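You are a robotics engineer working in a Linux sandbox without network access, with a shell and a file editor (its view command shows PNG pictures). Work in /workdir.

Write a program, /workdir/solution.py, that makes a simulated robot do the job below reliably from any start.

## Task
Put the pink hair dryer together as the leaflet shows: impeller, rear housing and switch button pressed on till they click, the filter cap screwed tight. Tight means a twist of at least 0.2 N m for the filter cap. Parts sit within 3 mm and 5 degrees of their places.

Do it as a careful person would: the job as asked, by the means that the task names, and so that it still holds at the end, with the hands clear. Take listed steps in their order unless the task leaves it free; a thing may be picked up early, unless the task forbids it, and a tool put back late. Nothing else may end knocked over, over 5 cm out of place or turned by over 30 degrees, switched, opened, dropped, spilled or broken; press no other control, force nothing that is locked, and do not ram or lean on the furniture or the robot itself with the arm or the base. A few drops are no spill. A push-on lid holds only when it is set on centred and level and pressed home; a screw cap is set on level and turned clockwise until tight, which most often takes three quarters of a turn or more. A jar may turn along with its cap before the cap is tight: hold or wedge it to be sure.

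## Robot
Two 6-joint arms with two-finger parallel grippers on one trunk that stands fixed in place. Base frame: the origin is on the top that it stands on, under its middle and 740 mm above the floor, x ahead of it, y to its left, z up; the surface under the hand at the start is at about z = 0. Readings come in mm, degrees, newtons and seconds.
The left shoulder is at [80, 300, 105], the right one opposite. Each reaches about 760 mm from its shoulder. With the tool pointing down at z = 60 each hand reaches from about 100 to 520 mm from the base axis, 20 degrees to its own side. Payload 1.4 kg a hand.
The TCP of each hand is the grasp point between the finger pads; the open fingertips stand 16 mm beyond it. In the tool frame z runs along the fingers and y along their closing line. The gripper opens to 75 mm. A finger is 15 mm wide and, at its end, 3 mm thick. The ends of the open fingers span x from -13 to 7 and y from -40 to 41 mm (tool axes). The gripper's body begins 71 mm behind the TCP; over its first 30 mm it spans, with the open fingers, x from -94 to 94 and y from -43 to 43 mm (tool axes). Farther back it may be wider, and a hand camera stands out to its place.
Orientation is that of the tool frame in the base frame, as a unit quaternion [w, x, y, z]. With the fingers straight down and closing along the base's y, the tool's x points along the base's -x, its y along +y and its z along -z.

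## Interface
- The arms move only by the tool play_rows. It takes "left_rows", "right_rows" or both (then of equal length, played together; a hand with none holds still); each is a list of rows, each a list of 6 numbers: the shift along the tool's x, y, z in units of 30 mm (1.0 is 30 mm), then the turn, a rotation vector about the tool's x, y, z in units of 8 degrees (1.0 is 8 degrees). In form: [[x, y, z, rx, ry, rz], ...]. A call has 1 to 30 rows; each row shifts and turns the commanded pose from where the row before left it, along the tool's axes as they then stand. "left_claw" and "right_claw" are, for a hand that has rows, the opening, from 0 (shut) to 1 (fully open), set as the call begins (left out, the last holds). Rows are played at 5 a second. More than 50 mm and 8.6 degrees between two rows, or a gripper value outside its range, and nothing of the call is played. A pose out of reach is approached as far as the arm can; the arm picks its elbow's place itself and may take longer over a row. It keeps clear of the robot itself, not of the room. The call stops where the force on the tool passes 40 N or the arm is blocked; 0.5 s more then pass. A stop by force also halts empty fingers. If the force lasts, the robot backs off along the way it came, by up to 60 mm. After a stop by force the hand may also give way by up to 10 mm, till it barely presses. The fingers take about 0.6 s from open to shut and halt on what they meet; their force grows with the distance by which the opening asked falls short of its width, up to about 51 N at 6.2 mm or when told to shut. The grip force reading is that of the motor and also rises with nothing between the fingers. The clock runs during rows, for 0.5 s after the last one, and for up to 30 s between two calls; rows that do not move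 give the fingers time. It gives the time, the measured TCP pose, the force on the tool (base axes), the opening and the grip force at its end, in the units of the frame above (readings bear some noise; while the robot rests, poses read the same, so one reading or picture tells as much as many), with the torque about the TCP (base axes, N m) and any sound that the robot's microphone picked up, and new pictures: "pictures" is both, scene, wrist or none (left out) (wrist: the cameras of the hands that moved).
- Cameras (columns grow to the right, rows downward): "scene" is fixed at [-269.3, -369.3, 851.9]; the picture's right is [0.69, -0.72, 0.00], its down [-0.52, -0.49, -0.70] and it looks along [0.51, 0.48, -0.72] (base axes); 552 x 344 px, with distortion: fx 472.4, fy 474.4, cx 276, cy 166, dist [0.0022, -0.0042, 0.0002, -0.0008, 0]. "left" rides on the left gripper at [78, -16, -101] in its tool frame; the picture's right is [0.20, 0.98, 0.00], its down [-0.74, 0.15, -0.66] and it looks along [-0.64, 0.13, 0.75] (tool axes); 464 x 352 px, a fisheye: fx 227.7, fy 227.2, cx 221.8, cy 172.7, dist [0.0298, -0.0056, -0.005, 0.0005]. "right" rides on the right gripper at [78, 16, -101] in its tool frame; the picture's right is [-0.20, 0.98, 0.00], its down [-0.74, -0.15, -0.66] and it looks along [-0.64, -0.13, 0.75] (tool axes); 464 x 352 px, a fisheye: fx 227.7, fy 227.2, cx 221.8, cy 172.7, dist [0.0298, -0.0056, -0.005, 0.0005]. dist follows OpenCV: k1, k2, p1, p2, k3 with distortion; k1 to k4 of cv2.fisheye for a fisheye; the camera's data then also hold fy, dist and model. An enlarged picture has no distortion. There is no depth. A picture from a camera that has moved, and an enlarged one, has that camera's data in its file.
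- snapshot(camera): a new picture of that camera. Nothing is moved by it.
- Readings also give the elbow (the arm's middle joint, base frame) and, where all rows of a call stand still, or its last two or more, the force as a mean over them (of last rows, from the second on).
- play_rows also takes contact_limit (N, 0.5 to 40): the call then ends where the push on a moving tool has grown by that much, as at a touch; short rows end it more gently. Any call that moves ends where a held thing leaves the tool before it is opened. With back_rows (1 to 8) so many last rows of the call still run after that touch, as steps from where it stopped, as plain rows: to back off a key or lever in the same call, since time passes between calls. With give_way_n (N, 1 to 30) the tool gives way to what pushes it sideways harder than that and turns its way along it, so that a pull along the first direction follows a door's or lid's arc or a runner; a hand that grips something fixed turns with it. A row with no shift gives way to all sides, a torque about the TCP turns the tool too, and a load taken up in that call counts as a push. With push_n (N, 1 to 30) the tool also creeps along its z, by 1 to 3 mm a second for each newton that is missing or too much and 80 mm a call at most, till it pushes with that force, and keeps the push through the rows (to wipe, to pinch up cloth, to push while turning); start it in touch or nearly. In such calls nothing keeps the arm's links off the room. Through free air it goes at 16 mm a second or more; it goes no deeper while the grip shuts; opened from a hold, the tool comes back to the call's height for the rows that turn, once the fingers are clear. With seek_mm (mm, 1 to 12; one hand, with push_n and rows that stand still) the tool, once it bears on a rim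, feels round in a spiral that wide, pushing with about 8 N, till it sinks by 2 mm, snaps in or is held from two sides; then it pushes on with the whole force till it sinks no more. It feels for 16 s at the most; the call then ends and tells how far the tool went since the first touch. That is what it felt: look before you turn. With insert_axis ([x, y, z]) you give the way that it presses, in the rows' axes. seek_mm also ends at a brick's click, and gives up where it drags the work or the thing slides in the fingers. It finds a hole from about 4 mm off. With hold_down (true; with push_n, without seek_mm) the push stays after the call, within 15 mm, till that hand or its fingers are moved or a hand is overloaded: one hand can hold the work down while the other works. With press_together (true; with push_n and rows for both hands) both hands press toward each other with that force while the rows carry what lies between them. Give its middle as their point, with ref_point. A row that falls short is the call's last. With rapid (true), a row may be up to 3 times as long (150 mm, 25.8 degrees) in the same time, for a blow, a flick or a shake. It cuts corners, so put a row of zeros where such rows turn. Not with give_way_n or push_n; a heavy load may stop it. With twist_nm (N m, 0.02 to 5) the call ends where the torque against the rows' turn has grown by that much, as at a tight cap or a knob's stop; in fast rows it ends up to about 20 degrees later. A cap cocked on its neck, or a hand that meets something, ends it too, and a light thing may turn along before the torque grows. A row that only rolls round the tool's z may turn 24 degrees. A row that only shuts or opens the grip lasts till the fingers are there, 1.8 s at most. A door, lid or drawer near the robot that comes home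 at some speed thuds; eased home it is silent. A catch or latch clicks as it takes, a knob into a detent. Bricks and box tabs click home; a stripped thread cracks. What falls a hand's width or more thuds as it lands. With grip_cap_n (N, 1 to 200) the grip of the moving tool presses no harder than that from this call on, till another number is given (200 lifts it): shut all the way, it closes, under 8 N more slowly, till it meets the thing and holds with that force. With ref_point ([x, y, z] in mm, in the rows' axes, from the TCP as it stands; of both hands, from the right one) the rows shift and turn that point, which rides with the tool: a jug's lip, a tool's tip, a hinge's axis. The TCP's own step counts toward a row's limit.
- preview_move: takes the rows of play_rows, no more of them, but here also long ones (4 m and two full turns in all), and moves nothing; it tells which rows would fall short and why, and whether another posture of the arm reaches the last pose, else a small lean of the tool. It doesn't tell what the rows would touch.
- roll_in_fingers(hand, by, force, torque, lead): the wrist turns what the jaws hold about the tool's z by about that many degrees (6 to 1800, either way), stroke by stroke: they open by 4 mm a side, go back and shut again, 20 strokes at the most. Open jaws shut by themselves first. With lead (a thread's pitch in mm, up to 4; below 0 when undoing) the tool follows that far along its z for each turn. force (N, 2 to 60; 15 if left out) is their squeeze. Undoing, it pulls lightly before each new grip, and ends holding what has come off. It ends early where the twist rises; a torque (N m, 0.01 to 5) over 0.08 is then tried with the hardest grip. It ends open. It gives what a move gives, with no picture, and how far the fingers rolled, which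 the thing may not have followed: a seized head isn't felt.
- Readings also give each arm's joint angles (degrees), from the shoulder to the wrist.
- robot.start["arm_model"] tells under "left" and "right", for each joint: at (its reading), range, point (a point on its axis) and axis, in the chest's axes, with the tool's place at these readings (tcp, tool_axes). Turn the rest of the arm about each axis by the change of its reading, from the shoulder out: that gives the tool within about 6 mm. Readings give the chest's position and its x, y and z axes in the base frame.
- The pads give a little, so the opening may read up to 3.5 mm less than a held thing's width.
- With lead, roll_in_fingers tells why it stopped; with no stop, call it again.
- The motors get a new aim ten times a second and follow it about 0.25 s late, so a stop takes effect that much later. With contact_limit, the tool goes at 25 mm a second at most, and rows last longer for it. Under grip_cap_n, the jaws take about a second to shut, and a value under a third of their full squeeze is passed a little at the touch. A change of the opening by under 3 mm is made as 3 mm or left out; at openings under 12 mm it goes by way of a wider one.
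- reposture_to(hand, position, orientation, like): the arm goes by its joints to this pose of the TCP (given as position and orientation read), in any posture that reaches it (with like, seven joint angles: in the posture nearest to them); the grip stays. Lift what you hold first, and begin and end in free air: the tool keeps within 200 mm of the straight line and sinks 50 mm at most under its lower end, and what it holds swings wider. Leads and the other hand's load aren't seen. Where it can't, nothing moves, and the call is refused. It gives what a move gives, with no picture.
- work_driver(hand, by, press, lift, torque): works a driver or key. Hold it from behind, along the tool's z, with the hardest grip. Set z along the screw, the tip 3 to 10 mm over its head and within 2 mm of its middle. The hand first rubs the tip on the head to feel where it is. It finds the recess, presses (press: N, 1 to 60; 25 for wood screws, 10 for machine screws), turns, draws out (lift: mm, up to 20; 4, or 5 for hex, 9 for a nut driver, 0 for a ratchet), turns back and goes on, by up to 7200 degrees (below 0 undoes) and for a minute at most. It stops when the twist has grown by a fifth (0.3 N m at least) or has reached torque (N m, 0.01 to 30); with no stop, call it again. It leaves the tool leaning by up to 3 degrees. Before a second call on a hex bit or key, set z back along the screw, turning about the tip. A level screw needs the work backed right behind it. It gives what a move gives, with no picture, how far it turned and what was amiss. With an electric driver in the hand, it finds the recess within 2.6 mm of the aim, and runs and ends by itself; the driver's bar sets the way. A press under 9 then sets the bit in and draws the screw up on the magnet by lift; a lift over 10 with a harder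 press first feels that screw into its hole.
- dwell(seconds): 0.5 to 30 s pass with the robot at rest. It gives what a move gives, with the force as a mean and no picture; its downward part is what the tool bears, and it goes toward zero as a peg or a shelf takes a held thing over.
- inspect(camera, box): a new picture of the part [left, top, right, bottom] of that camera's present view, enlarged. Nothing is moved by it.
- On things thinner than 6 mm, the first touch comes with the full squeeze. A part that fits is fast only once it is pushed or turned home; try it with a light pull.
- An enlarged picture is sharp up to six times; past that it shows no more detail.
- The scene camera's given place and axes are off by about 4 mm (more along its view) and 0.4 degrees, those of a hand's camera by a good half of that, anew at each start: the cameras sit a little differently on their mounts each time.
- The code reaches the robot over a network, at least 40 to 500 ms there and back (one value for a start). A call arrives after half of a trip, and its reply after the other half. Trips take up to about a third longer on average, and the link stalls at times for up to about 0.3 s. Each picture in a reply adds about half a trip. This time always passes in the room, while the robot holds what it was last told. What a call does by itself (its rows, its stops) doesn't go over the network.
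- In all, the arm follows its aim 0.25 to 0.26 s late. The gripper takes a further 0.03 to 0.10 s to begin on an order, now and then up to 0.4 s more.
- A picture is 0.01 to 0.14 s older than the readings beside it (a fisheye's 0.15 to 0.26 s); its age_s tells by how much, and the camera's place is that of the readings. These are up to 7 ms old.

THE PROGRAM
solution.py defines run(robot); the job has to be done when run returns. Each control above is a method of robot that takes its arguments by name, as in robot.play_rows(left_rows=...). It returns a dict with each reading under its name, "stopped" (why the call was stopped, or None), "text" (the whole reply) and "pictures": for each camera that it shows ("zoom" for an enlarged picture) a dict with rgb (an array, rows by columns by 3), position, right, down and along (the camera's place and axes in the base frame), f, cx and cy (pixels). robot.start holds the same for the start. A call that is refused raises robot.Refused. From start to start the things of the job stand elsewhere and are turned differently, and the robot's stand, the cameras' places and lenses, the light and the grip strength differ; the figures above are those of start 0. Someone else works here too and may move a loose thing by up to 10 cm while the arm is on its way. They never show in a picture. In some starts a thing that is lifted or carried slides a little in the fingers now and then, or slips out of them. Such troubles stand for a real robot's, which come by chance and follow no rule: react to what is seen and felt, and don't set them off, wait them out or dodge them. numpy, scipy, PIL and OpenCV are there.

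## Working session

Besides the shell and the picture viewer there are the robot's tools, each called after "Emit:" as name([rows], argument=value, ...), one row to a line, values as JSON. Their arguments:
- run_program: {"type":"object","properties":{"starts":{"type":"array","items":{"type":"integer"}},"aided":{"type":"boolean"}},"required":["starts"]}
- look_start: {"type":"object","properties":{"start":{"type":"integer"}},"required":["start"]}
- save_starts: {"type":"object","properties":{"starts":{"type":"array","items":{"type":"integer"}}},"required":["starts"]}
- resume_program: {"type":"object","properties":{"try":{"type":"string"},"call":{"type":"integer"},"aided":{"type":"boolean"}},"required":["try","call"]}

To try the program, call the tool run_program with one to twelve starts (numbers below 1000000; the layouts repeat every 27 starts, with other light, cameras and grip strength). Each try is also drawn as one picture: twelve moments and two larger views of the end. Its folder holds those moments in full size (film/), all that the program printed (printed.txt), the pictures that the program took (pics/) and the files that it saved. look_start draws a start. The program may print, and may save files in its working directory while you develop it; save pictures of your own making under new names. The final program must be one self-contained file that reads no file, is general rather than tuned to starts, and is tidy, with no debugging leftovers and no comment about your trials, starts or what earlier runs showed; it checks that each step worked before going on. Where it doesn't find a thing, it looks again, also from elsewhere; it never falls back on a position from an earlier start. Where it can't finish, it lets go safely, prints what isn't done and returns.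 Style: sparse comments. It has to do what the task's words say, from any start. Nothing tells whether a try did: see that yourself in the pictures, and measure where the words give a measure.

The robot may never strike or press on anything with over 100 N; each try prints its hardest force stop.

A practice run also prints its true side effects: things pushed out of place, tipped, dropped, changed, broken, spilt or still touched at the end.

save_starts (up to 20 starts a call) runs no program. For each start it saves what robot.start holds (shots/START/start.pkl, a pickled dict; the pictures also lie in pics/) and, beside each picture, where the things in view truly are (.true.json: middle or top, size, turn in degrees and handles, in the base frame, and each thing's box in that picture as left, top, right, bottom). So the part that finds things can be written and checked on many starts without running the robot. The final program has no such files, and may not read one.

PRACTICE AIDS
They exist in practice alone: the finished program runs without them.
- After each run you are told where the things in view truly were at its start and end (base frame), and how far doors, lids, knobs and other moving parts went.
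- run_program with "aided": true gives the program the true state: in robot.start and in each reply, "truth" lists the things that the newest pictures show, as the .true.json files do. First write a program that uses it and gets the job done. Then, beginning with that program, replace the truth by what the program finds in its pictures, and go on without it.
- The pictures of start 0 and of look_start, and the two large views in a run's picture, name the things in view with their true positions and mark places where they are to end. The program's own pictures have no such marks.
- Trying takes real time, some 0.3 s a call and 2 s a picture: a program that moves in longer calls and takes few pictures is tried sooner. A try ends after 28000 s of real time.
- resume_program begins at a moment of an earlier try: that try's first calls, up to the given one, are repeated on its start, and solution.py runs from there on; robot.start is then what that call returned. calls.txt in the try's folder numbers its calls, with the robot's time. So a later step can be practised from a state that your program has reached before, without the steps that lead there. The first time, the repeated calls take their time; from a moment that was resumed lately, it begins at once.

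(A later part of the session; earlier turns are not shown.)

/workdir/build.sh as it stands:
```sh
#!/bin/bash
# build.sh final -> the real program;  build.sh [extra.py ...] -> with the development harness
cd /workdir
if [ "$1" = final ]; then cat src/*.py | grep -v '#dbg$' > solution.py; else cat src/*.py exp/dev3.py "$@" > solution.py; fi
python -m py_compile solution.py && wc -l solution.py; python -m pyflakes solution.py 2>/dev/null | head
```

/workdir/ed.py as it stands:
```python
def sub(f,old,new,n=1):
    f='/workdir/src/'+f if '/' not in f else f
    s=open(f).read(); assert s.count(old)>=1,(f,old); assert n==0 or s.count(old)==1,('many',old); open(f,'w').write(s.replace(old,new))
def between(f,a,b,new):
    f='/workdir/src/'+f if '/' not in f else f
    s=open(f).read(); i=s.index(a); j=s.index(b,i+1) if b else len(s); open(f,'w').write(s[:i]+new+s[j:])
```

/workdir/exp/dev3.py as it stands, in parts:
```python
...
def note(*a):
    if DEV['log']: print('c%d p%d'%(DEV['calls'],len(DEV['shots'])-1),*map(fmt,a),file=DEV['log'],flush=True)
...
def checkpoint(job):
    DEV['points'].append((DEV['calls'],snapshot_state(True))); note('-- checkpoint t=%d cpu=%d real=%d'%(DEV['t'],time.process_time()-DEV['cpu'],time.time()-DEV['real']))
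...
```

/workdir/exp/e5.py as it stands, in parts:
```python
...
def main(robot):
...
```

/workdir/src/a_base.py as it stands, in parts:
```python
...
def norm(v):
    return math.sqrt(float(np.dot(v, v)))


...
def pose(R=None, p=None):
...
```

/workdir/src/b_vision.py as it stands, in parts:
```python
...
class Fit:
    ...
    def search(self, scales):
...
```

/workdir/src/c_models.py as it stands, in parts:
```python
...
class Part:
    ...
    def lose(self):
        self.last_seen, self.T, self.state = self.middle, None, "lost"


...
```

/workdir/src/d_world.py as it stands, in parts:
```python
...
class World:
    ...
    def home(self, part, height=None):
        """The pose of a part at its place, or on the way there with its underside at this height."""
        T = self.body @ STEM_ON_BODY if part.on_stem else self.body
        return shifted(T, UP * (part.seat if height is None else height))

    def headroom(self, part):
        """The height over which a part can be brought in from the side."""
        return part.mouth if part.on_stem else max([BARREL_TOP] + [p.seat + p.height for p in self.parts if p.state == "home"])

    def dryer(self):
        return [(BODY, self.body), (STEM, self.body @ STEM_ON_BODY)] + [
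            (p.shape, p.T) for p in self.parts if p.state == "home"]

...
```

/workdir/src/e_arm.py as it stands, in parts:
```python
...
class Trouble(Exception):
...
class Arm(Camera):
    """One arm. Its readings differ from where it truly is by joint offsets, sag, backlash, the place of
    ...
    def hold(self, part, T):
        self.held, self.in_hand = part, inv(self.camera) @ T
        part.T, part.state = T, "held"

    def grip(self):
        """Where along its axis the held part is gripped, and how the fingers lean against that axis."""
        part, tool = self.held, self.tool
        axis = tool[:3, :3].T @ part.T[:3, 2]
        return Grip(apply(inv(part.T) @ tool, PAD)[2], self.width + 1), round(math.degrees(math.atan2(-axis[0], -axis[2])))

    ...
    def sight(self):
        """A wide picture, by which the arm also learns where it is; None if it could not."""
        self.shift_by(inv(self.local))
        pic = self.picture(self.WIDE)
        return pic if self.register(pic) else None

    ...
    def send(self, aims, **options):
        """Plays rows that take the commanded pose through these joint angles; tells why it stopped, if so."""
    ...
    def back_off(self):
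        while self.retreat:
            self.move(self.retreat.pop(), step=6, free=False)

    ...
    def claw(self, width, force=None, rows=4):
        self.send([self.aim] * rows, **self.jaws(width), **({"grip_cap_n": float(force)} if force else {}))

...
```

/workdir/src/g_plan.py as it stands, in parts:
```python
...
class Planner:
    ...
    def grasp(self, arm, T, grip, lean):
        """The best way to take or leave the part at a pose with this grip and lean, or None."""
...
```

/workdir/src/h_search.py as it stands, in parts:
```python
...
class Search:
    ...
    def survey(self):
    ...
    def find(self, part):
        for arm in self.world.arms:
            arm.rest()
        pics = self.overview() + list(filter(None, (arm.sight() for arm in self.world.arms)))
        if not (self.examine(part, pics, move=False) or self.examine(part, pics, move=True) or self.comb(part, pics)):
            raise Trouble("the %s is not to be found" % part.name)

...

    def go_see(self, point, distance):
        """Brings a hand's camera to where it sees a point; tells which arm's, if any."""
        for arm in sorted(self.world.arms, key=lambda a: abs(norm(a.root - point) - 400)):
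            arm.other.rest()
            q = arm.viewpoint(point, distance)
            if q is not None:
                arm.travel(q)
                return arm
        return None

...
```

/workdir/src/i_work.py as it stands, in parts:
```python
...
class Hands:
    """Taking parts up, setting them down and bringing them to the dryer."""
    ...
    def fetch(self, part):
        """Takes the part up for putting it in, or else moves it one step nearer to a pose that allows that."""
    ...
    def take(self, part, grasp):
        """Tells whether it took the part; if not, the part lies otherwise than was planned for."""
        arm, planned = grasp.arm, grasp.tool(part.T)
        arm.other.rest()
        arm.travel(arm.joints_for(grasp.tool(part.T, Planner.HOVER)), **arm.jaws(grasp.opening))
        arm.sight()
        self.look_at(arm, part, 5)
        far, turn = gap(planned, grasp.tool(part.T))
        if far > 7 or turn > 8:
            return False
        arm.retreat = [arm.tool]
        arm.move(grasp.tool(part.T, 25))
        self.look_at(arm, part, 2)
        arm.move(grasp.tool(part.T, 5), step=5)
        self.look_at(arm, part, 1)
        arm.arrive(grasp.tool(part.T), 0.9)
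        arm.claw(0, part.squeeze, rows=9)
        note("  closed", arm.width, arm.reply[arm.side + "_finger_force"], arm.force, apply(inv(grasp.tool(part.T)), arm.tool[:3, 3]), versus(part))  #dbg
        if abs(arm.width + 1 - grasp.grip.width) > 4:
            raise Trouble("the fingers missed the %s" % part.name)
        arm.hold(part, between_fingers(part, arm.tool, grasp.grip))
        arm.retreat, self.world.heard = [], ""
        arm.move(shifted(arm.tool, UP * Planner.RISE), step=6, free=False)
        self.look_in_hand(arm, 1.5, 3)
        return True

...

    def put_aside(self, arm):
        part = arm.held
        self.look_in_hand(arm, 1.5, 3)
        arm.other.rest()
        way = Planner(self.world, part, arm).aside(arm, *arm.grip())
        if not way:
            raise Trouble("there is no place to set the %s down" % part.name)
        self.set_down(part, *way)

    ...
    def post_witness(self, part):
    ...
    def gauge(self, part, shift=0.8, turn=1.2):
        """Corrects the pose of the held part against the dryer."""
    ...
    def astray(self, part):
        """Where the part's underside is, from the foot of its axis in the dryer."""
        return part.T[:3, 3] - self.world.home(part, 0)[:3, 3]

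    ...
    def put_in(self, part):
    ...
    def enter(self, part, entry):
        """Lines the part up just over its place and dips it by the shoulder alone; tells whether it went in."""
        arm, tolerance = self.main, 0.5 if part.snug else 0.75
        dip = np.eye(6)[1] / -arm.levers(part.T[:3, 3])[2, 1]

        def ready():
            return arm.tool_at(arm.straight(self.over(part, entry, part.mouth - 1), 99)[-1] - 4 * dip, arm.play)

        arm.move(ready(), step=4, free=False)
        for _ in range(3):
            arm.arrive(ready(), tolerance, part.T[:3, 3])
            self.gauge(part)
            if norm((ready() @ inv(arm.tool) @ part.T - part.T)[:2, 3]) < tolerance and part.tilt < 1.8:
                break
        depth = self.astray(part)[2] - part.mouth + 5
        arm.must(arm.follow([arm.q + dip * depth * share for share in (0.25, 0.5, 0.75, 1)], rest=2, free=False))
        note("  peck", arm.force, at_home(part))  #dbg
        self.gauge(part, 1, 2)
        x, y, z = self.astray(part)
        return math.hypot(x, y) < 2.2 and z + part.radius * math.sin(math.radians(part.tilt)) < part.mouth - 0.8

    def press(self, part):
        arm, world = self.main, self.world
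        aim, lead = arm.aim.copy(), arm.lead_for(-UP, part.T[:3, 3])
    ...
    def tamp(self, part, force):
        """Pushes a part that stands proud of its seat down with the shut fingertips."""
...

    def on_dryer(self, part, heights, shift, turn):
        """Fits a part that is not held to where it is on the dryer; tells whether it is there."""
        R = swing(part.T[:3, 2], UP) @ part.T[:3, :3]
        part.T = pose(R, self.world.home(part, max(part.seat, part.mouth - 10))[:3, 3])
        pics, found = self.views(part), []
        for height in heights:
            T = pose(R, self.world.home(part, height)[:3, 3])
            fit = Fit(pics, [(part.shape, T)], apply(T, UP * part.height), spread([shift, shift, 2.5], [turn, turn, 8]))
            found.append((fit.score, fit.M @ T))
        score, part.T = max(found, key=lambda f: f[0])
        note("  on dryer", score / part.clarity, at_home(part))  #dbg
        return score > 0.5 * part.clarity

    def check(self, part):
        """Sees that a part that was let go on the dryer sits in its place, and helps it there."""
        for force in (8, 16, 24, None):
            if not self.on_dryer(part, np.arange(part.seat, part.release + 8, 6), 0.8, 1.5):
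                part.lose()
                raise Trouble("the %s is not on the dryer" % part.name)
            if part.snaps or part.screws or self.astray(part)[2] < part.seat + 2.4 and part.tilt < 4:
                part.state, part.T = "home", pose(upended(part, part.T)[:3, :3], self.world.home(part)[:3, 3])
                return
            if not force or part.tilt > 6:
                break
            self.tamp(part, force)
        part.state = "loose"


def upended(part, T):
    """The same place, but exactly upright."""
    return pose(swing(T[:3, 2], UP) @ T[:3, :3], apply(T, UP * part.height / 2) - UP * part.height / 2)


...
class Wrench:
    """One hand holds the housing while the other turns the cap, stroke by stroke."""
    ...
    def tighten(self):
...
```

```bash
cd /workdir && cat src/b_vision.py src/f_find.py
```

```text
# ---------------------------------------------------------------- fitting shapes to pictures

class Picture:
    """An undistorted picture; T is the camera's pose as far as it is known."""

    def __init__(self, data):
        self.rgb = np.ascontiguousarray(data["rgb"], np.uint8)
        self.h, self.w = self.rgb.shape[:2]
        self.f, self.c = float(data["f"]), vec(data["cx"], data["cy"])
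        U, _, V = np.linalg.svd(np.array([data["right"], data["down"], data["along"]]).T)
        self.read = pose(U @ V, data["position"])
        self.T = self.read.copy()
        self.blockers, self.source, self.shares = [], None, None
        self._smooth = {}

    @property
    def eye(self):
        return self.T[:3, 3]

    def project(self, P):
        X = (np.atleast_2d(P) - self.T[:3, 3]) @ self.T[:3, :3]
        return self.c + self.f * X[:, :2] / np.maximum(X[:, 2:], 1e-3), X

    def ray(self, uv):
        uv = np.atleast_2d(uv)
        return np.c_[(uv - self.c) / self.f, np.ones(len(uv))] @ self.T[:3, :3].T

    def on_level(self, uv, z):
        d = self.ray(uv)
        return self.eye + d * ((z - self.eye[2]) / np.minimum(d[:, 2], -1e-6))[:, None]

    def inside(self, uv, margin=0):
        return (uv.min(1) >= margin) & (uv[:, 0] <= self.w - 1 - margin) & (uv[:, 1] <= self.h - 1 - margin)

    def tones(self, sigma):
        """Log brightness and two log colour ratios, so that shade counts for little."""
        if sigma not in self._smooth:
            g = np.log(cv2.GaussianBlur(self.rgb.astype(np.float32), (0, 0), sigma) + 18)
            r, gr, b = g[..., 0], g[..., 1], g[..., 2]
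            self._smooth[sigma] = np.dstack([(r + gr + b) / 3, 1.5 * (r - gr), 1.2 * (b - (r + gr) / 2)])
        return self._smooth[sigma]


def lookup(image, uv):
    uv = np.asarray(uv, np.float32)
    flat = uv.reshape(len(uv), -1, 2)
    out = cv2.remap(image, flat[..., 0], flat[..., 1], cv2.INTER_LINEAR, borderMode=cv2.BORDER_REPLICATE)
    return out.reshape(uv.shape[:-1] + image.shape[2:])


class Hull:
    """A convex block given by its corners."""

    def __init__(self, corners):
        self.corners = np.array(corners, float)
        self.planes = np.unique(ConvexHull(self.corners).equations.round(5), axis=0)

    def entry(self, P, D):
        """Where the lines P + t D enter and leave the block."""
        a = P @ self.planes[:, :3].T + self.planes[:, 3]
        b = D @ self.planes[:, :3].T
        t = -a / np.where(np.abs(b) < 1e-9, 1e-9, b)
        return np.where(b < -1e-9, t, -1e9).max(1), np.where(b >= -1e-9, t, 1e9).min(1)

    def distance(self, P):
        return (P @ self.planes[:, :3].T + self.planes[:, 3]).max(-1)


def box(x0, x1, y0, y1, z0, z1):
    return Hull([(x, y, z) for x in (x0, x1) for y in (y0, y1) for z in (z0, z1)])


class Shape:
    """Outlines (r, z, weight of the ring there, weight of the flank that follows) turned about z,
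    with straight edges (from, to, weight) and blocks that hide what lies behind them."""

    def __init__(self, outlines=(), lines=(), blocks=()):
        self.rings = [v[:3] for o in outlines for v in o if v[2] > 0]
        self.cones = np.array([(*a[:2], *b[:2], a[3]) for o in outlines for a, b in zip(o, o[1:])]).reshape(-1, 5)
        self.lines = [(vec(*a), vec(*b), w) for a, b, w in lines]
        self.blocks = list(blocks)

    def hits(self, P, D):
        """For each line P + t D, all t at which it meets a surface (nan for none)."""
        out = [np.full((len(P), 1), np.nan)]
        if len(self.cones):
            r0, z0, r1, z1 = self.cones[:, :4].T
            flat = np.abs(z1 - z0) < 1e-3
            k = (r1 - r0) / np.where(flat, 1, z1 - z0)
            pp, pd, dd = ((u[:, :2] * v[:, :2]).sum(1)[:, None] for u, v in ((P, P), (P, D), (D, D)))
            pz, dz = P[:, 2:], np.where(np.abs(D[:, 2:]) < 1e-9, 1e-9, D[:, 2:])
            r = r0 + k * (pz - z0)
            a, b, c = dd - (k * dz) ** 2, pd - r * k * dz, pp - r * r
            with np.errstate(invalid="ignore", divide="ignore"):
                root = np.sqrt(b * b - a * c)
                for t in ((-b - root) / a, (-b + root) / a):
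                    z = pz + t * dz
                    out.append(np.where(~flat & ((z - z0) * (z - z1) <= 0), t, np.nan))
                t = (z0 - pz) / dz
                r = np.sqrt(np.maximum(pp + 2 * t * pd + t * t * dd, 0))
                out.append(np.where(flat & ((r - r0) * (r - r1) <= 0), t, np.nan))
        for block in self.blocks:
            a, b = block.entry(P, D)
            out += [np.where(a < b, t, np.nan)[:, None] for t in (a, b)]
        return np.hstack(out)

    def hides(self, P, eye, skin=0.8):
        D = eye - P
        far = np.linalg.norm(D, axis=1, keepdims=True)
        t = self.hits(P, D / far)
        return ((t > skin) & (t < far)).any(1)

    def edges(self, eye, step):
        """Points, tangents, weights and edge numbers of all edges seen from eye, hidden ones too."""
        parts = []
        for r, z, w in self.rings:
            n = int(min(120, max(14, 2 * math.pi * r / step)))
            a = (np.arange(n) + 0.5) * 2 * math.pi / n
            c, s = np.cos(a), np.sin(a)
            parts.append((np.c_[r * c, r * s, np.full(n, z)], np.c_[-s, c, 0 * c], w))
        lines = list(self.lines)
        rho, az = math.hypot(eye[0], eye[1]), math.atan2(eye[1], eye[0])
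        for r0, z0, r1, z1, w in self.cones:
            if w > 0:
                c = (r0 + (r1 - r0) * (eye[2] - z0) / (z1 - z0)) / max(rho, 1e-6)
                for side in (-1, 1) if abs(c) < 0.97 else ():
                    u = vec(math.cos(az + side * math.acos(c)), math.sin(az + side * math.acos(c)), 0)
                    lines.append(((r0 + 0.03) * u + z0 * UP, (r1 + 0.03) * u + z1 * UP, w))
        for a, b, w in lines:
            n = int(min(70, max(2, norm(b - a) / step)))
            parts.append((a + np.outer((np.arange(n) + 0.5) / n, b - a), np.tile(unit(b - a), (n, 1)), w))
        return (np.vstack([p[0] for p in parts]), np.vstack([p[1] for p in parts]),
                np.concatenate([np.full(len(p[0]), float(p[2])) for p in parts]),
                np.concatenate([np.full(len(p[0]), i) for i, p in enumerate(parts)]))


class Balls:
    """Rows of x, y, z, r that hide what lies behind them."""

    def __init__(self, balls):
        self.centres, self.radii = balls[:, :3], balls[:, 3]

    def hides(self, P, eye):
        D, C = P - eye, self.centres - eye
        dots, far = D @ C.T, (D * D).sum(1)[:, None]
        t = np.clip(dots / far, 0, 1)
        return ((C * C).sum(1) - 2 * t * dots + t * t * far < self.radii ** 2).any(1)


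def unblocked(P, eye, blockers):
    ok = np.ones(len(P), bool)
    for shape, T in blockers:
        Ti = inv(T)
        ok &= ~shape.hides(apply(Ti, P), apply(Ti, eye))
    return ok


class Trace:
    """The visible edges of some placed shapes in a picture, and how they move with a small
    shift and turn about a pivot."""

    def __init__(self, pic, placed, pivot, spacing=7.0):
        cols = []
        for k, (shape, T) in enumerate(placed):
            eye = apply(inv(T), pic.eye)
            depth = max(60.0, float((T[:3, 3] - pic.eye) @ pic.T[:3, 2]))
            P, D, w, ids = shape.edges(eye, spacing * depth / pic.f)
            cols.append((apply(T, P), D @ T[:3, :3].T, w, ids + 1000 * k))
        P, D, w, ids = (np.concatenate(c) for c in zip(*cols))
        uv, X = pic.project(P)
        ok = pic.inside(uv, 3) & (X[:, 2] > 20)
        own = np.ones(len(P), bool)
        own[ok] = unblocked(P[ok], pic.eye, placed)
        self.possible = float(w[own].sum())
        ok &= own
        ok[ok] = unblocked(P[ok], pic.eye, [b for b in pic.blockers if all(b[0] is not s for s, _ in placed)])
        self.pic, self.index = pic, np.flatnonzero(ok)
        self.P, self.uv, self.w, self.ids, X = P[ok], uv[ok], w[ok], ids[ok], X[ok]
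        d = D[ok] @ pic.T[:3, :3]
        t = d[:, :2] - X[:, :2] * d[:, 2:] / X[:, 2:]
        length = np.linalg.norm(t, axis=1, keepdims=True)
        self.t = t / (length + 1e-9)
        self.w = self.w * np.minimum(1, length[:, 0] + 0.1)
        self.n = np.c_[-self.t[:, 1], self.t[:, 0]]
        g = np.c_[self.n, -(self.n * X[:, :2]).sum(1) / X[:, 2]] * (pic.f / X[:, 2:])
        self.g = g @ pic.T[:3, :3].T
        self.J = np.c_[self.g, np.cross(self.P - pivot, self.g)]

    def scan(self, reach, stride=1.0):
        """Edge strength (0 to 1) across each point, at self.s pixels from it."""
        sigma = 0.9 if stride < 1.5 else 1.6 if stride < 3 else 2.8
        m = int(math.ceil(reach / stride)) + 2
        s = np.arange(-m, m + 1) * stride
        side = np.arange(-2, 3) * 1.5
        uv = self.uv[:, None, None] + s[None, :, None, None] * self.n[:, None, None]
        uv = uv + side[None, None, :, None] * self.t[:, None, None]
        v = lookup(self.pic.tones(sigma), uv)
        self.across = v.mean(2)
        g = np.linalg.norm(self.across[:, 2:] - self.across[:, :-2], axis=2) / (2 * stride)
        along = np.linalg.norm(v[:, 1:-1, 3:].mean(2) - v[:, 1:-1, :2].mean(2), axis=2) / 4.5
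        g = np.maximum(g - 0.5 * along, 0) * (sigma + 0.6)
        a, b, c = g[:, :-2], g[:, 1:-1], g[:, 2:]
        peak = (b > a) & (b >= c)
        self.s = s[2:-2]
        self.at = self.s + stride * np.where(peak, 0.5 * (a - c) / np.minimum(a - 2 * b + c, -1e-9), 0)
        self.strength = np.where(peak, b * b / (b * b + 0.03 ** 2) * (0.75 + 0.25 * np.minimum(b / 0.25, 1)), 0)
        self.stride = stride
        return self

    def match(self, shift, sigma):
        """The likeliest edge for each point once it has moved by shift: its place and its worth."""
        p = self.strength * np.exp(-0.5 * ((self.at - shift[:, None]) / sigma) ** 2)
        k = p.argmax(1)
        rows = np.arange(len(k))
        return self.at[rows, k], p[rows, k]

    def table(self, sigma):
        """The worth of each place across each point."""
        m = int(math.ceil(2 * sigma / self.stride))
        padded = np.pad(self.strength, ((0, 0), (m, m)))
        n = self.strength.shape[1]
        return np.max([padded[:, m + k:m + k + n] * math.exp(-0.5 * (k * self.stride / sigma) ** 2)
                       for k in range(-m, m + 1)], axis=0).astype(np.float32)


def twist(d, pivot):
    R = rot(d[3:])
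    return pose(R, pivot + d[:3] - R @ pivot)


def untwist(M, pivot):
    return np.r_[apply(M, pivot) - pivot, rotvec(M[:3, :3])]


def spread(shift, turn, axes=None):
    """Covariance of a shift (mm) and a turn (degrees), given along the columns of axes."""
    C = np.diag(np.r_[np.broadcast_to(shift, 3), np.radians(np.broadcast_to(turn, 3))] ** 2.0)
    if axes is None:
        return C
    B = np.kron(np.eye(2), axes)
    return B @ C @ B.T


class Fit:
    """Moves placed shapes, all as one, onto the edges of some pictures.
    M is the motion found, score the share of their edges that the pictures bear out."""

    DRAWS = np.random.default_rng(0).normal(size=(1500, 6))

    def __init__(self, pics, placed, pivot, prior, start=None, scales=(1.0, 0.5, 0.25), spacing=7.0):
        self.pics, self.placed, self.pivot, self.spacing = pics, placed, np.array(pivot, float), spacing
        self.prior, self.M = prior, np.eye(4) if start is None else start
        self.score = self.seen = self.count = 0.0
        self.H = np.zeros((6, 6))
        self.search(scales)
        for sigmas in ((4, 3, 2.2), (2.2, 1.6, 1.2), (1.2, 1.0)):
            self.polish(sigmas)

    def traces(self, spacing):
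        placed = [(s, self.M @ T) for s, T in self.placed]
        out = [Trace(p, placed, apply(self.M, self.pivot), spacing) for p in self.pics]
        self.possible = sum(t.possible for t in out)
        return [t for t in out if len(t.w) > 3]

    def search(self, scales):
        root = np.linalg.cholesky(self.prior)
        for scale in scales:
            traces = self.traces(self.spacing * 1.5)
            if not traces:
                return
            wide = max(np.percentile(np.linalg.norm(t.J @ root, axis=1), 80) for t in traces) * scale
            if wide < 1.5:
                return
            reach = min(3 * wide + 3, 110)
            for t in traces:
                t.scan(reach, max(1.0, reach / 30))
            here = np.linalg.solve(root, untwist(self.M, self.pivot))
            best, size = np.zeros((1, 6)), 1.3 * scale
            for blur in (0.3, 0.17, 0.1):
                z = (best[:, None] + size * self.DRAWS.reshape(len(best), -1, 6)).reshape(-1, 6)
                z[:len(best)] = best
                worth = -0.004 * ((z + here) ** 2).sum(1)
                total = sum(t.w.sum() for t in traces)
                for t in traces:
                    tab = t.table(max(1.2, blur * min(wide, 30)))
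                    k = np.rint(((z @ root.T) @ t.J.T - t.s[0]) / t.stride).astype(int)
                    ok = (k >= 0) & (k < tab.shape[1])
                    worth += (tab[np.arange(len(t.w)), np.clip(k, 0, tab.shape[1] - 1)] * ok) @ t.w / total
                best, size = z[np.argsort(-worth)[:15]], size * 0.35
            self.M = twist(root @ best[0], apply(self.M, self.pivot)) @ self.M

    def polish(self, sigmas):
        self.last = traces = [t.scan(3 * sigmas[0] + 2) for t in self.traces(self.spacing)]
        if not traces:
            self.score = self.seen = self.count = 0.0
            return
        here, stiff, d = untwist(self.M, self.pivot), np.linalg.inv(self.prior), np.zeros(6)
        for sigma in np.repeat(sigmas, 2):
            H, b = np.zeros((6, 6)), np.zeros(6)
            for t in traces:
                t.found, t.worth = t.match(t.J @ d, sigma)
                w = t.w * t.worth / (0.15 + t.worth) * np.sqrt(t.worth) / (1.5 * sigma) ** 2
                H += t.J.T @ (t.J * w[:, None])
                b += t.J.T @ (w * t.found)
            d = np.linalg.solve(H + stiff, b - stiff @ here)
        self.H = H
        self.M = twist(d, apply(self.M, self.pivot)) @ self.M
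        self.count = sum(t.w.sum() for t in traces)
        self.score = sum(t.w @ t.worth for t in traces) / self.count
        self.seen = self.count / max(self.possible, 1e-6)


# ---------------------------------------------------------------- finding things

def find_board(pics, slack_mm):
    """The board's pose from pictures whose own poses are known to about slack_mm, or None."""
    grid = np.mgrid[160:661:20, -340:341:20, 0:360:6].reshape(3, -1).T.astype(float)
    poses = many_twists(np.c_[grid[:, :2], np.zeros((len(grid), 3)), np.radians(grid[:, 2])], np.zeros(3))
    worth = sum(np.concatenate([board_likeness(p, chunk) for chunk in np.array_split(poses, 8)]) for p in pics)
    fits = []
    for _ in range(3):
        k = worth.argmax()
        worth[(np.abs(grid[:, :2] - grid[k, :2]).max(1) < 50) & (np.cos(np.radians(grid[:, 2] - grid[k, 2])) > 0.95)] = -99
        T = poses[k]
        prior = spread([10 + slack_mm, 10 + slack_mm, slack_mm], [slack_mm / 12, slack_mm / 12, 3])
        for pic in pics:
            placed = [(BOARD, T), (BODY, T @ BODY_ON_BOARD)]
            start = rough_motion(pic, T, T[:3, 3], prior)
            fit = Fit([pic], placed, T[:3, 3], prior, start, (0.6, 0.3))
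            fits.append((fit.score * min(1.0, fit.seen / 0.5), fit.M @ T, pic))
    score, T, pic = max(fits, key=lambda f: f[0])
    if score < 0.45:
        return None
    return pose(rot_z(math.degrees(math.atan2(T[1, 0], T[0, 0]))), T[:3, 3] * (1, 1, 0))


# Brightness, blueness and redness of each material against the board's own colour: means, then spreads.
PAINTS = {"board": (-0.1, 0.0, 0.0, 0.24, 0.04, 0.02), "table": (-0.47, -0.11, 0.14, 0.25, 0.07, 0.035),
          "olive": (-0.68, -0.09, -0.015, 0.3, 0.07, 0.03), "black": (-1.1, 0.25, 0.01, 0.28, 0.12, 0.04),
          "white": (0.02, 0.3, 0.0, 0.3, 0.08, 0.035), "pink": (-0.27, 0.24, 0.55, 0.27, 0.09, 0.1),
          "teal": (-0.25, 0.64, -0.4, 0.27, 0.12, 0.09)}


def paint_shares(pic):
    """For each material, how likely each pixel is to show it."""
    if pic.shares is None:
        v = pic.tones(1.2) - pic.source.tan.astype(np.float32)
        v = np.dstack([v[..., 0], v[..., 2], v[..., 1] + 0.5 * v[..., 2]])
        odds = {name: (1 + (((v - np.float32(p[:3])) / np.float32(p[3:])) ** 2).sum(2) / 5) ** -4 / float(np.prod(p[3:]))
                for name, p in PAINTS.items()}
        total = sum(odds.values()) + 0.3
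        pic.shares = {name: o / total for name, o in odds.items()}
    return pic.shares


def paint_map(pic, part):
    shares = paint_shares(pic)
    return sum(w * shares[name] for name, w in part.paint.items())


def blob_worth(pic, part, P):
    """How much the picture shows the part's colour at each of these middles and not round them."""
    D = P - pic.eye
    D /= np.linalg.norm(D, axis=1, keepdims=True)
    side = np.cross(D, UP)
    side /= np.linalg.norm(side, axis=1, keepdims=True) + 1e-9
    tall = 0.9 * (part.radius * np.abs(D[:, 2]) + part.height / 2 * np.hypot(D[:, 0], D[:, 1]))
    u, v = part.radius * side, tall[:, None] * np.cross(side, D)
    means = []
    for sizes, image in (((0.3, 0.7), paint_map(pic, part)), ((1.55,), paint_shares(pic)[part.colour])):
        ring = [(s * math.cos(a), s * math.sin(a)) for s in sizes for a in np.arange(10) * math.pi / 5 + s]
        Q = np.stack([P + c * u + s * v for c, s in ring], 1)
        means.append(lookup(image, np.clip(pic.project(Q.reshape(-1, 3))[0], -1, 2000).reshape(len(P), -1, 2)).mean(1))
    return means[0] - 0.8 * means[1]


def candidates(world, part, pics):
    """Places where the pictures show something of the part's colour and size, the likeliest first."""
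    grid = np.mgrid[-420:421:5, -330:301:5].reshape(2, -1).T.astype(float)
    P = apply(world.board, np.c_[grid, BOARD_TOP * (np.abs(grid) < BOARD_HALF).all(1) + 0.45 * part.height])
    P = P[(P[:, 0] > -60) & (P[:, 0] < 800)]
    views = [(pic, *pic.project(P)) for pic in pics]
    hint = np.max([np.where(pic.inside(uv) & (X[:, 2] > 30), lookup(cv2.blur(paint_map(pic, part), (5, 5)), np.clip(
        uv[:, None], -1, 2000)[:32000])[:, 0], 0) for pic, uv, X in views], axis=0)
    P = P[hint > 0.25]
    if len(P):
        P = P[(world.obstacles(skip=[part]).room(P) > 0.4 * min(part.radius, part.height / 2))
              & (np.linalg.norm((P - world.body[:3, 3])[:, :2], axis=1) > 40)]
    if not len(P):
        return []
    total, weight = np.zeros(len(P)), np.full(len(P), 0.6)
    for pic in pics:
        uv, X = pic.project(P)
        seen = pic.inside(uv, 4) & (X[:, 2] > 30)
        seen[seen] = unblocked(P[seen], pic.eye, [b for b in pic.blockers if b[0] is not part.shape])
        if seen.any():
            w = np.clip(part.radius * pic.f / X[seen, 2] / 8, 0.2, 1)
            total[seen] += w * blob_worth(pic, part, P[seen])
            weight[seen] += w
    worth, out = total / weight, []
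    while worth.max() > 0.08 and len(out) < 4:
        k = worth.argmax()
        out.append((P[k], worth[k]))
        worth[np.linalg.norm(P - P[k], axis=1) < part.radius + 12] = 0
    return out


def leaning(direction, tilt):
    return unit(direction) * math.sin(math.radians(tilt)) + UP * math.cos(math.radians(tilt))


def resting(world, part, xy, axis, spin=0.0):
    """The pose of a part with this axis that rests with its middle over xy."""
    R = swing(UP, axis) if axis[2] > -0.99 else rot_y(180)
    R = R @ rot_z(spin)
    low = ((part.corners - UP * part.height / 2) @ R[2]).min()
    middle = vec(xy[0], xy[1], world.level(np.r_[xy[:2], 0]) - low)
    return pose(R, middle - R[:, 2] * part.height / 2)


def postures(world, part, xy, doubt):
    """Groups of the ways that a part can rest near xy, the commonest first: (pose, its spread, odds against it)."""
    spins = np.arange(0, 360 / part.fold, 28) if part.fold else [0]
    on_board = apply(inv(world.board), np.r_[xy[:2], 0])[:2]
    beyond = np.abs(on_board) - BOARD_HALF

    def group(axes, tilt, turn, odds, xy=xy):
        out = []
        for axis in axes:
            across = cross(axis, UP) if abs(axis[2]) < 0.99 else vec(1, 0, 0)
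            frame = np.c_[unit(across), cross(axis, unit(across)), axis]
            C = spread([doubt, doubt, 0.6 + tilt / 5], 1)
            C[3:, 3:] = spread(1, [tilt, turn, 14 if part.fold else 1], frame)[3:, 3:]
            out += [(resting(world, part, xy, axis, spin), C, odds) for spin in spins]
        return out

    def across_edge(by):
        k = beyond.argmax()
        return xy[:2] + world.board[:2, k] * np.sign(on_board[k]) * (by - beyond[k])

    first = group([UP], 0.5, 0.5, 0)
    if 0 < beyond.max() < 10:
        first = group([UP], 0.5, 0.5, 0, across_edge(-1))
    if -10 < beyond.max() < part.radius + 12:
        outward = world.board[:3, :2] @ (np.sign(on_board) * (np.maximum(beyond - beyond.max() + 15, 0)))
        first += group([leaning(outward, t) for t in (17, 27, 37)], 5, 5, 0.02, across_edge(max(1, beyond.max())))
    ways = [rot_z(a)[:, 0] for a in range(0, 180 if part.reversible else 360, 30)]
    rest = group([leaning(d, part.lying) for d in ways], 2, 13, 0.04)
    return [first, rest + ([] if part.reversible else group([-UP], 0.5, 0.5, 0.04))]


def colour_match(pic, part, T):
    """The share of the part's outline that has its colour, less some for its colour outside it."""
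    middle, reach = apply(T, UP * part.height / 2), 1.3 * part.size
    d = unit(middle - pic.eye)
    u = unit(cross(d, UP))
    g = np.mgrid[-1:1:27j, -1:1:27j].reshape(2, -1).T
    P = middle + reach * g[np.hypot(*g.T) <= 1] @ np.array([u, cross(u, d)])
    D, uv = P - pic.eye, pic.project(P)[0]
    t = part.shape.hits(np.tile(apply(inv(T), pic.eye), (len(P), 1)), D @ T[:3, :3])
    t = np.where(np.isfinite(t), t, 9).min(1)
    on = t < 9
    seen = pic.inside(uv) & unblocked(pic.eye + D * np.where(on, t, 1 - reach / norm(middle - pic.eye))[:, None],
                                      pic.eye, [b for b in pic.blockers if b[0] is not part.shape])
    if (on & seen).sum() < 10:
        return 0.0
    fill = lookup(paint_map(pic, part), uv[on & seen, None]).mean()
    spill = lookup(paint_shares(pic)[part.colour], uv[seen, None])[~on[seen]].sum() / (on & seen).sum()
    return float(fill - 0.25 * min(spill, 1.5))


def appraise(pic, part, T, prior, pivot=None, **options):
    """Fits a part to a picture: how well it then suits its edges and colours, and its pose."""
    fit = Fit([pic], [(part.shape, T)], apply(T, UP * part.height / 2) if pivot is None else pivot, prior, **options)
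    T = fit.M @ T
    colour = colour_match(pic, part, T)
    pic.dbg = fit.score, colour, fit.seen  #dbg
    return fit.score / part.clarity * min(1.0, max(0.0, colour / 0.6)) * min(1.0, fit.seen / 0.45), T


def settle(world, part, pics, xy, doubt):
    """The likeliest way in which the part rests near xy: (worth, pose); the first picture should be the best."""
    best = (0.0, None)
    for group in postures(world, part, xy, doubt):
        tried = []
        for T, prior, odds in group:
            worth, T = appraise(pics[0], part, T, prior, spacing=10.0 if len(group) > 20 else 7.0)
            odds += 0.04 * max(0.0, world.hover(part, T) - 2)
            tried.append((worth - odds, T, prior * 0.15 + spread([2, 2, 1], 1), odds))
        for worth, T, prior, odds in sorted(tried, key=lambda t: -t[0])[:3]:
            others = [appraise(p, part, T, prior) for p in pics[1:]]
            worth = np.mean([worth] + [w - odds - 0.015 * min(10.0, max(0.0, gap(T, U)[0] - 4)) for w, U in others])
            best = max(best, (worth, T), key=lambda b: b[0])
        if best[0] > 0.8 and part.height > 2 * part.radius - 5 > 20:
            break
    return best
```

```bash
cd /workdir && cat > src/z_job.py <<'EOF'


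# ---------------------------------------------------------------- the job

class Job:
    def __init__(self, robot):
        self.robot, self.world = robot, World()
        for side in ("left", "right"):
            Arm(robot, side, self.world)
        self.search, self.hands = Search(robot, self.world), None

    def attempt(self, action, *args):
        try:
            action(*args)
        except (Trouble, self.robot.Refused) as trouble:
            note("TROUBLE", trouble)  #dbg
            print("Trouble: %s." % trouble)
            return False
        return True

    def work(self):
        self.search.survey()
        self.hands = Hands(self.world, self.search)
        self.assemble()

    def assemble(self):
        for part in self.world.parts:
            for _ in range(20):
                if part.state == "home":
                    break
                checkpoint(self)  #dbg
                if not self.attempt(self.advance, part):
                    self.recover()
            else:
                raise Trouble("the %s could not be put in" % part.name)

    def advance(self, part):
        hands = self.hands
        if part.state == "lost":
            if not hands.fell_on_dryer(part):
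                self.search.find(part)
        elif part.state == "loose":
            hands.fetch(part)
        elif part.state == "set":
            hands.seat(part)
        elif hands.main.held:
            hands.put_in(part)
        else:
            hands.put_aside(hands.helper)

    def recover(self):
        for arm in (self.hands.main, self.hands.helper):
            any(self.attempt(self.hands.free, arm) for _ in range(3))

    def finish(self):
        if self.hands:
            self.recover()
        for arm in self.world.arms * 2:
            self.attempt(arm.rest)


def run(robot):
    job = Job(robot)
    job.attempt(job.work)
    job.finish()
    left = [p.name for p in job.world.parts if p.state != "home"]
    print("Not done: %s." % ", ".join(left) if left else "The hair dryer is put together.")
EOF
python - <<'EOF'
from ed import *
f='src/i_work.py'
sub(f,'''        if abs(arm.width + 1 - grasp.grip.width) > 4:
            raise Trouble("the fingers missed the %s" % part.name)
        arm.hold(part, between''','''        if abs(arm.width + 1 - grasp.grip.width) > 4:
            part.lose()
            raise Trouble("the fingers missed the %s" % part.name)
        arm.hold(part, between''')
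sub(f,'''    def put_aside(self, arm):''','''    def free(self, arm):
        """After some trouble, brings a hand clear of the work, and empty."""
        if arm.held and arm.width < 5:
            arm.held.lose()
            arm.held = None
        if arm.retreat and not arm.held:
            arm.send([arm.q] * 2)
            if arm.width > 5:
                arm.claw(arm.width + 14)
        arm.back_off()
        if arm.held:
            self.put_aside(arm)

    def put_aside(self, arm):''')
between(f,'    def check(self, part):','def upended(','''    def fell_on_dryer(self, part):
        """Looks for a part that was lost over the dryer."""
        world = self.world
        if part.last_seen is None or norm((part.last_seen - world.home(part)[:3, 3])[:2]) > 30:
            return False
        if not self.search.go_see(world.home(part, part.mouth)[:3, 3], 200, [self.main]):
            return False
        self.main.sight()
        self.post_witness(part)
        part.T = world.home(part)
        if not self.on_dryer(part, np.arange(part.seat, world.headroom(part) + 8, 6), 4, 6, 0.7):
            part.lose()
            return False
        part.state = "set" if self.entered(part) and not part.snaps else "loose"
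        return True

    def seat(self, part):
        """Sees that a part that was let go on the dryer sits in its place, and helps it there."""
        for force in (8, 16, 24, None):
            if not self.on_dryer(part, np.arange(part.seat, part.release + 8, 6), 0.8, 1.5, 0.5):
                part.lose()
                raise Trouble("the %s is not on the dryer" % part.name)
            if part.screws:
                Wrench(self, part).tighten()
            if part.snaps or part.screws or self.astray(part)[2] < part.seat + 2.4 and part.tilt < 4:
                part.state, part.T = "home", pose(upended(part, part.T)[:3, :3], self.world.home(part)[:3, 3])
                return
            if not force or part.tilt > 6:
                break
            self.tamp(part, force)
        part.state = "loose"


''')
sub(f,'def on_dryer(self, part, heights, shift, turn):','def on_dryer(self, part, heights, shift, turn, need):')
sub(f,'''        return score > 0.5 * part.clarity

    def fell''','''        return score > need * part.clarity

    def fell''')
sub(f,'''        self.gauge(part, 1, 2)
        x, y, z = self.astray(part)
''','''        self.gauge(part, 1, 2)
        return self.entered(part)

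    def entered(self, part):
        x, y, z = self.astray(part)
''')
f='src/h_search.py'
sub(f,'''    def go_see(self, point, distance):''','''    def go_see(self, point, distance, arms=()):''')
sub(f,'for arm in sorted(self.world.arms, key=lambda a: abs(norm','for arm in sorted(arms or self.world.arms, key=lambda a: abs(norm')
EOF
cat ed.py; sed -n '/def on_dryer/,/^def between_fingers/p' src/i_work.py | head -80; ./build.sh
```

```text
def sub(f,old,new,n=1):
    f='/workdir/src/'+f if '/' not in f else f
    s=open(f).read(); assert s.count(old)>=1,(f,old); assert n==0 or s.count(old)==1,('many',old); open(f,'w').write(s.replace(old,new))
def between(f,a,b,new):
    f='/workdir/src/'+f if '/' not in f else f
    s=open(f).read(); i=s.index(a); j=s.index(b,i+1) if b else len(s); open(f,'w').write(s[:i]+new+s[j:])
    def on_dryer(self, part, heights, shift, turn, need):
        """Fits a part that is not held to where it is on the dryer; tells whether it is there."""
        R = swing(part.T[:3, 2], UP) @ part.T[:3, :3]
        part.T = pose(R, self.world.home(part, max(part.seat, part.mouth - 10))[:3, 3])
        pics, found = self.views(part), []
        for height in heights:
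            T = pose(R, self.world.home(part, height)[:3, 3])
            fit = Fit(pics, [(part.shape, T)], apply(T, UP * part.height), spread([shift, shift, 2.5], [turn, turn, 8]))
            found.append((fit.score, fit.M @ T))
        score, part.T = max(found, key=lambda f: f[0])
        note("  on dryer", score / part.clarity, at_home(part))  #dbg
        return score > need * part.clarity

    def fell_on_dryer(self, part):
        """Looks for a part that was lost over the dryer."""
        world = self.world
        if part.last_seen is None or norm((part.last_seen - world.home(part)[:3, 3])[:2]) > 30:
            return False
        if not self.search.go_see(world.home(part, part.mouth)[:3, 3], 200, [self.main]):
            return False
        self.main.sight()
        self.post_witness(part)
        part.T = world.home(part)
        if not self.on_dryer(part, np.arange(part.seat, world.headroom(part) + 8, 6), 4, 6, 0.7):
            part.lose()
            return False
        part.state = "set" if self.entered(part) and not part.snaps else "loose"
        return True

    def seat(self, part):
        """Sees that a part that was let go on the dryer sits in its place, and helps it there."""
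        for force in (8, 16, 24, None):
            if not self.on_dryer(part, np.arange(part.seat, part.release + 8, 6), 0.8, 1.5, 0.5):
                part.lose()
                raise Trouble("the %s is not on the dryer" % part.name)
            if part.screws:
                Wrench(self, part).tighten()
            if part.snaps or part.screws or self.astray(part)[2] < part.seat + 2.4 and part.tilt < 4:
                part.state, part.T = "home", pose(upended(part, part.T)[:3, :3], self.world.home(part)[:3, 3])
                return
            if not force or part.tilt > 6:
                break
            self.tamp(part, force)
        part.state = "loose"


def upended(part, T):
    """The same place, but exactly upright."""
    return pose(swing(T[:3, 2], UP) @ T[:3, :3], apply(T, UP * part.height / 2) - UP * part.height / 2)


def between_fingers(part, tool, grip):
2316 solution.py
```

```bash
cd /workdir && python - <<'EOF'
from ed import *
f='src/i_work.py'
sub(f,'''        if arm.held and arm.width < 5:
            arm.held.lose()
            arm.held = None
        if arm.retreat and''','''        if arm.held:
            arm.claw(0, rows=10)
            if arm.width < 5:
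                arm.held.lose()
                arm.held = None
        if arm.retreat and''')
EOF
./build.sh; cp -r src old/src_019
```

```text
2318 solution.py
```

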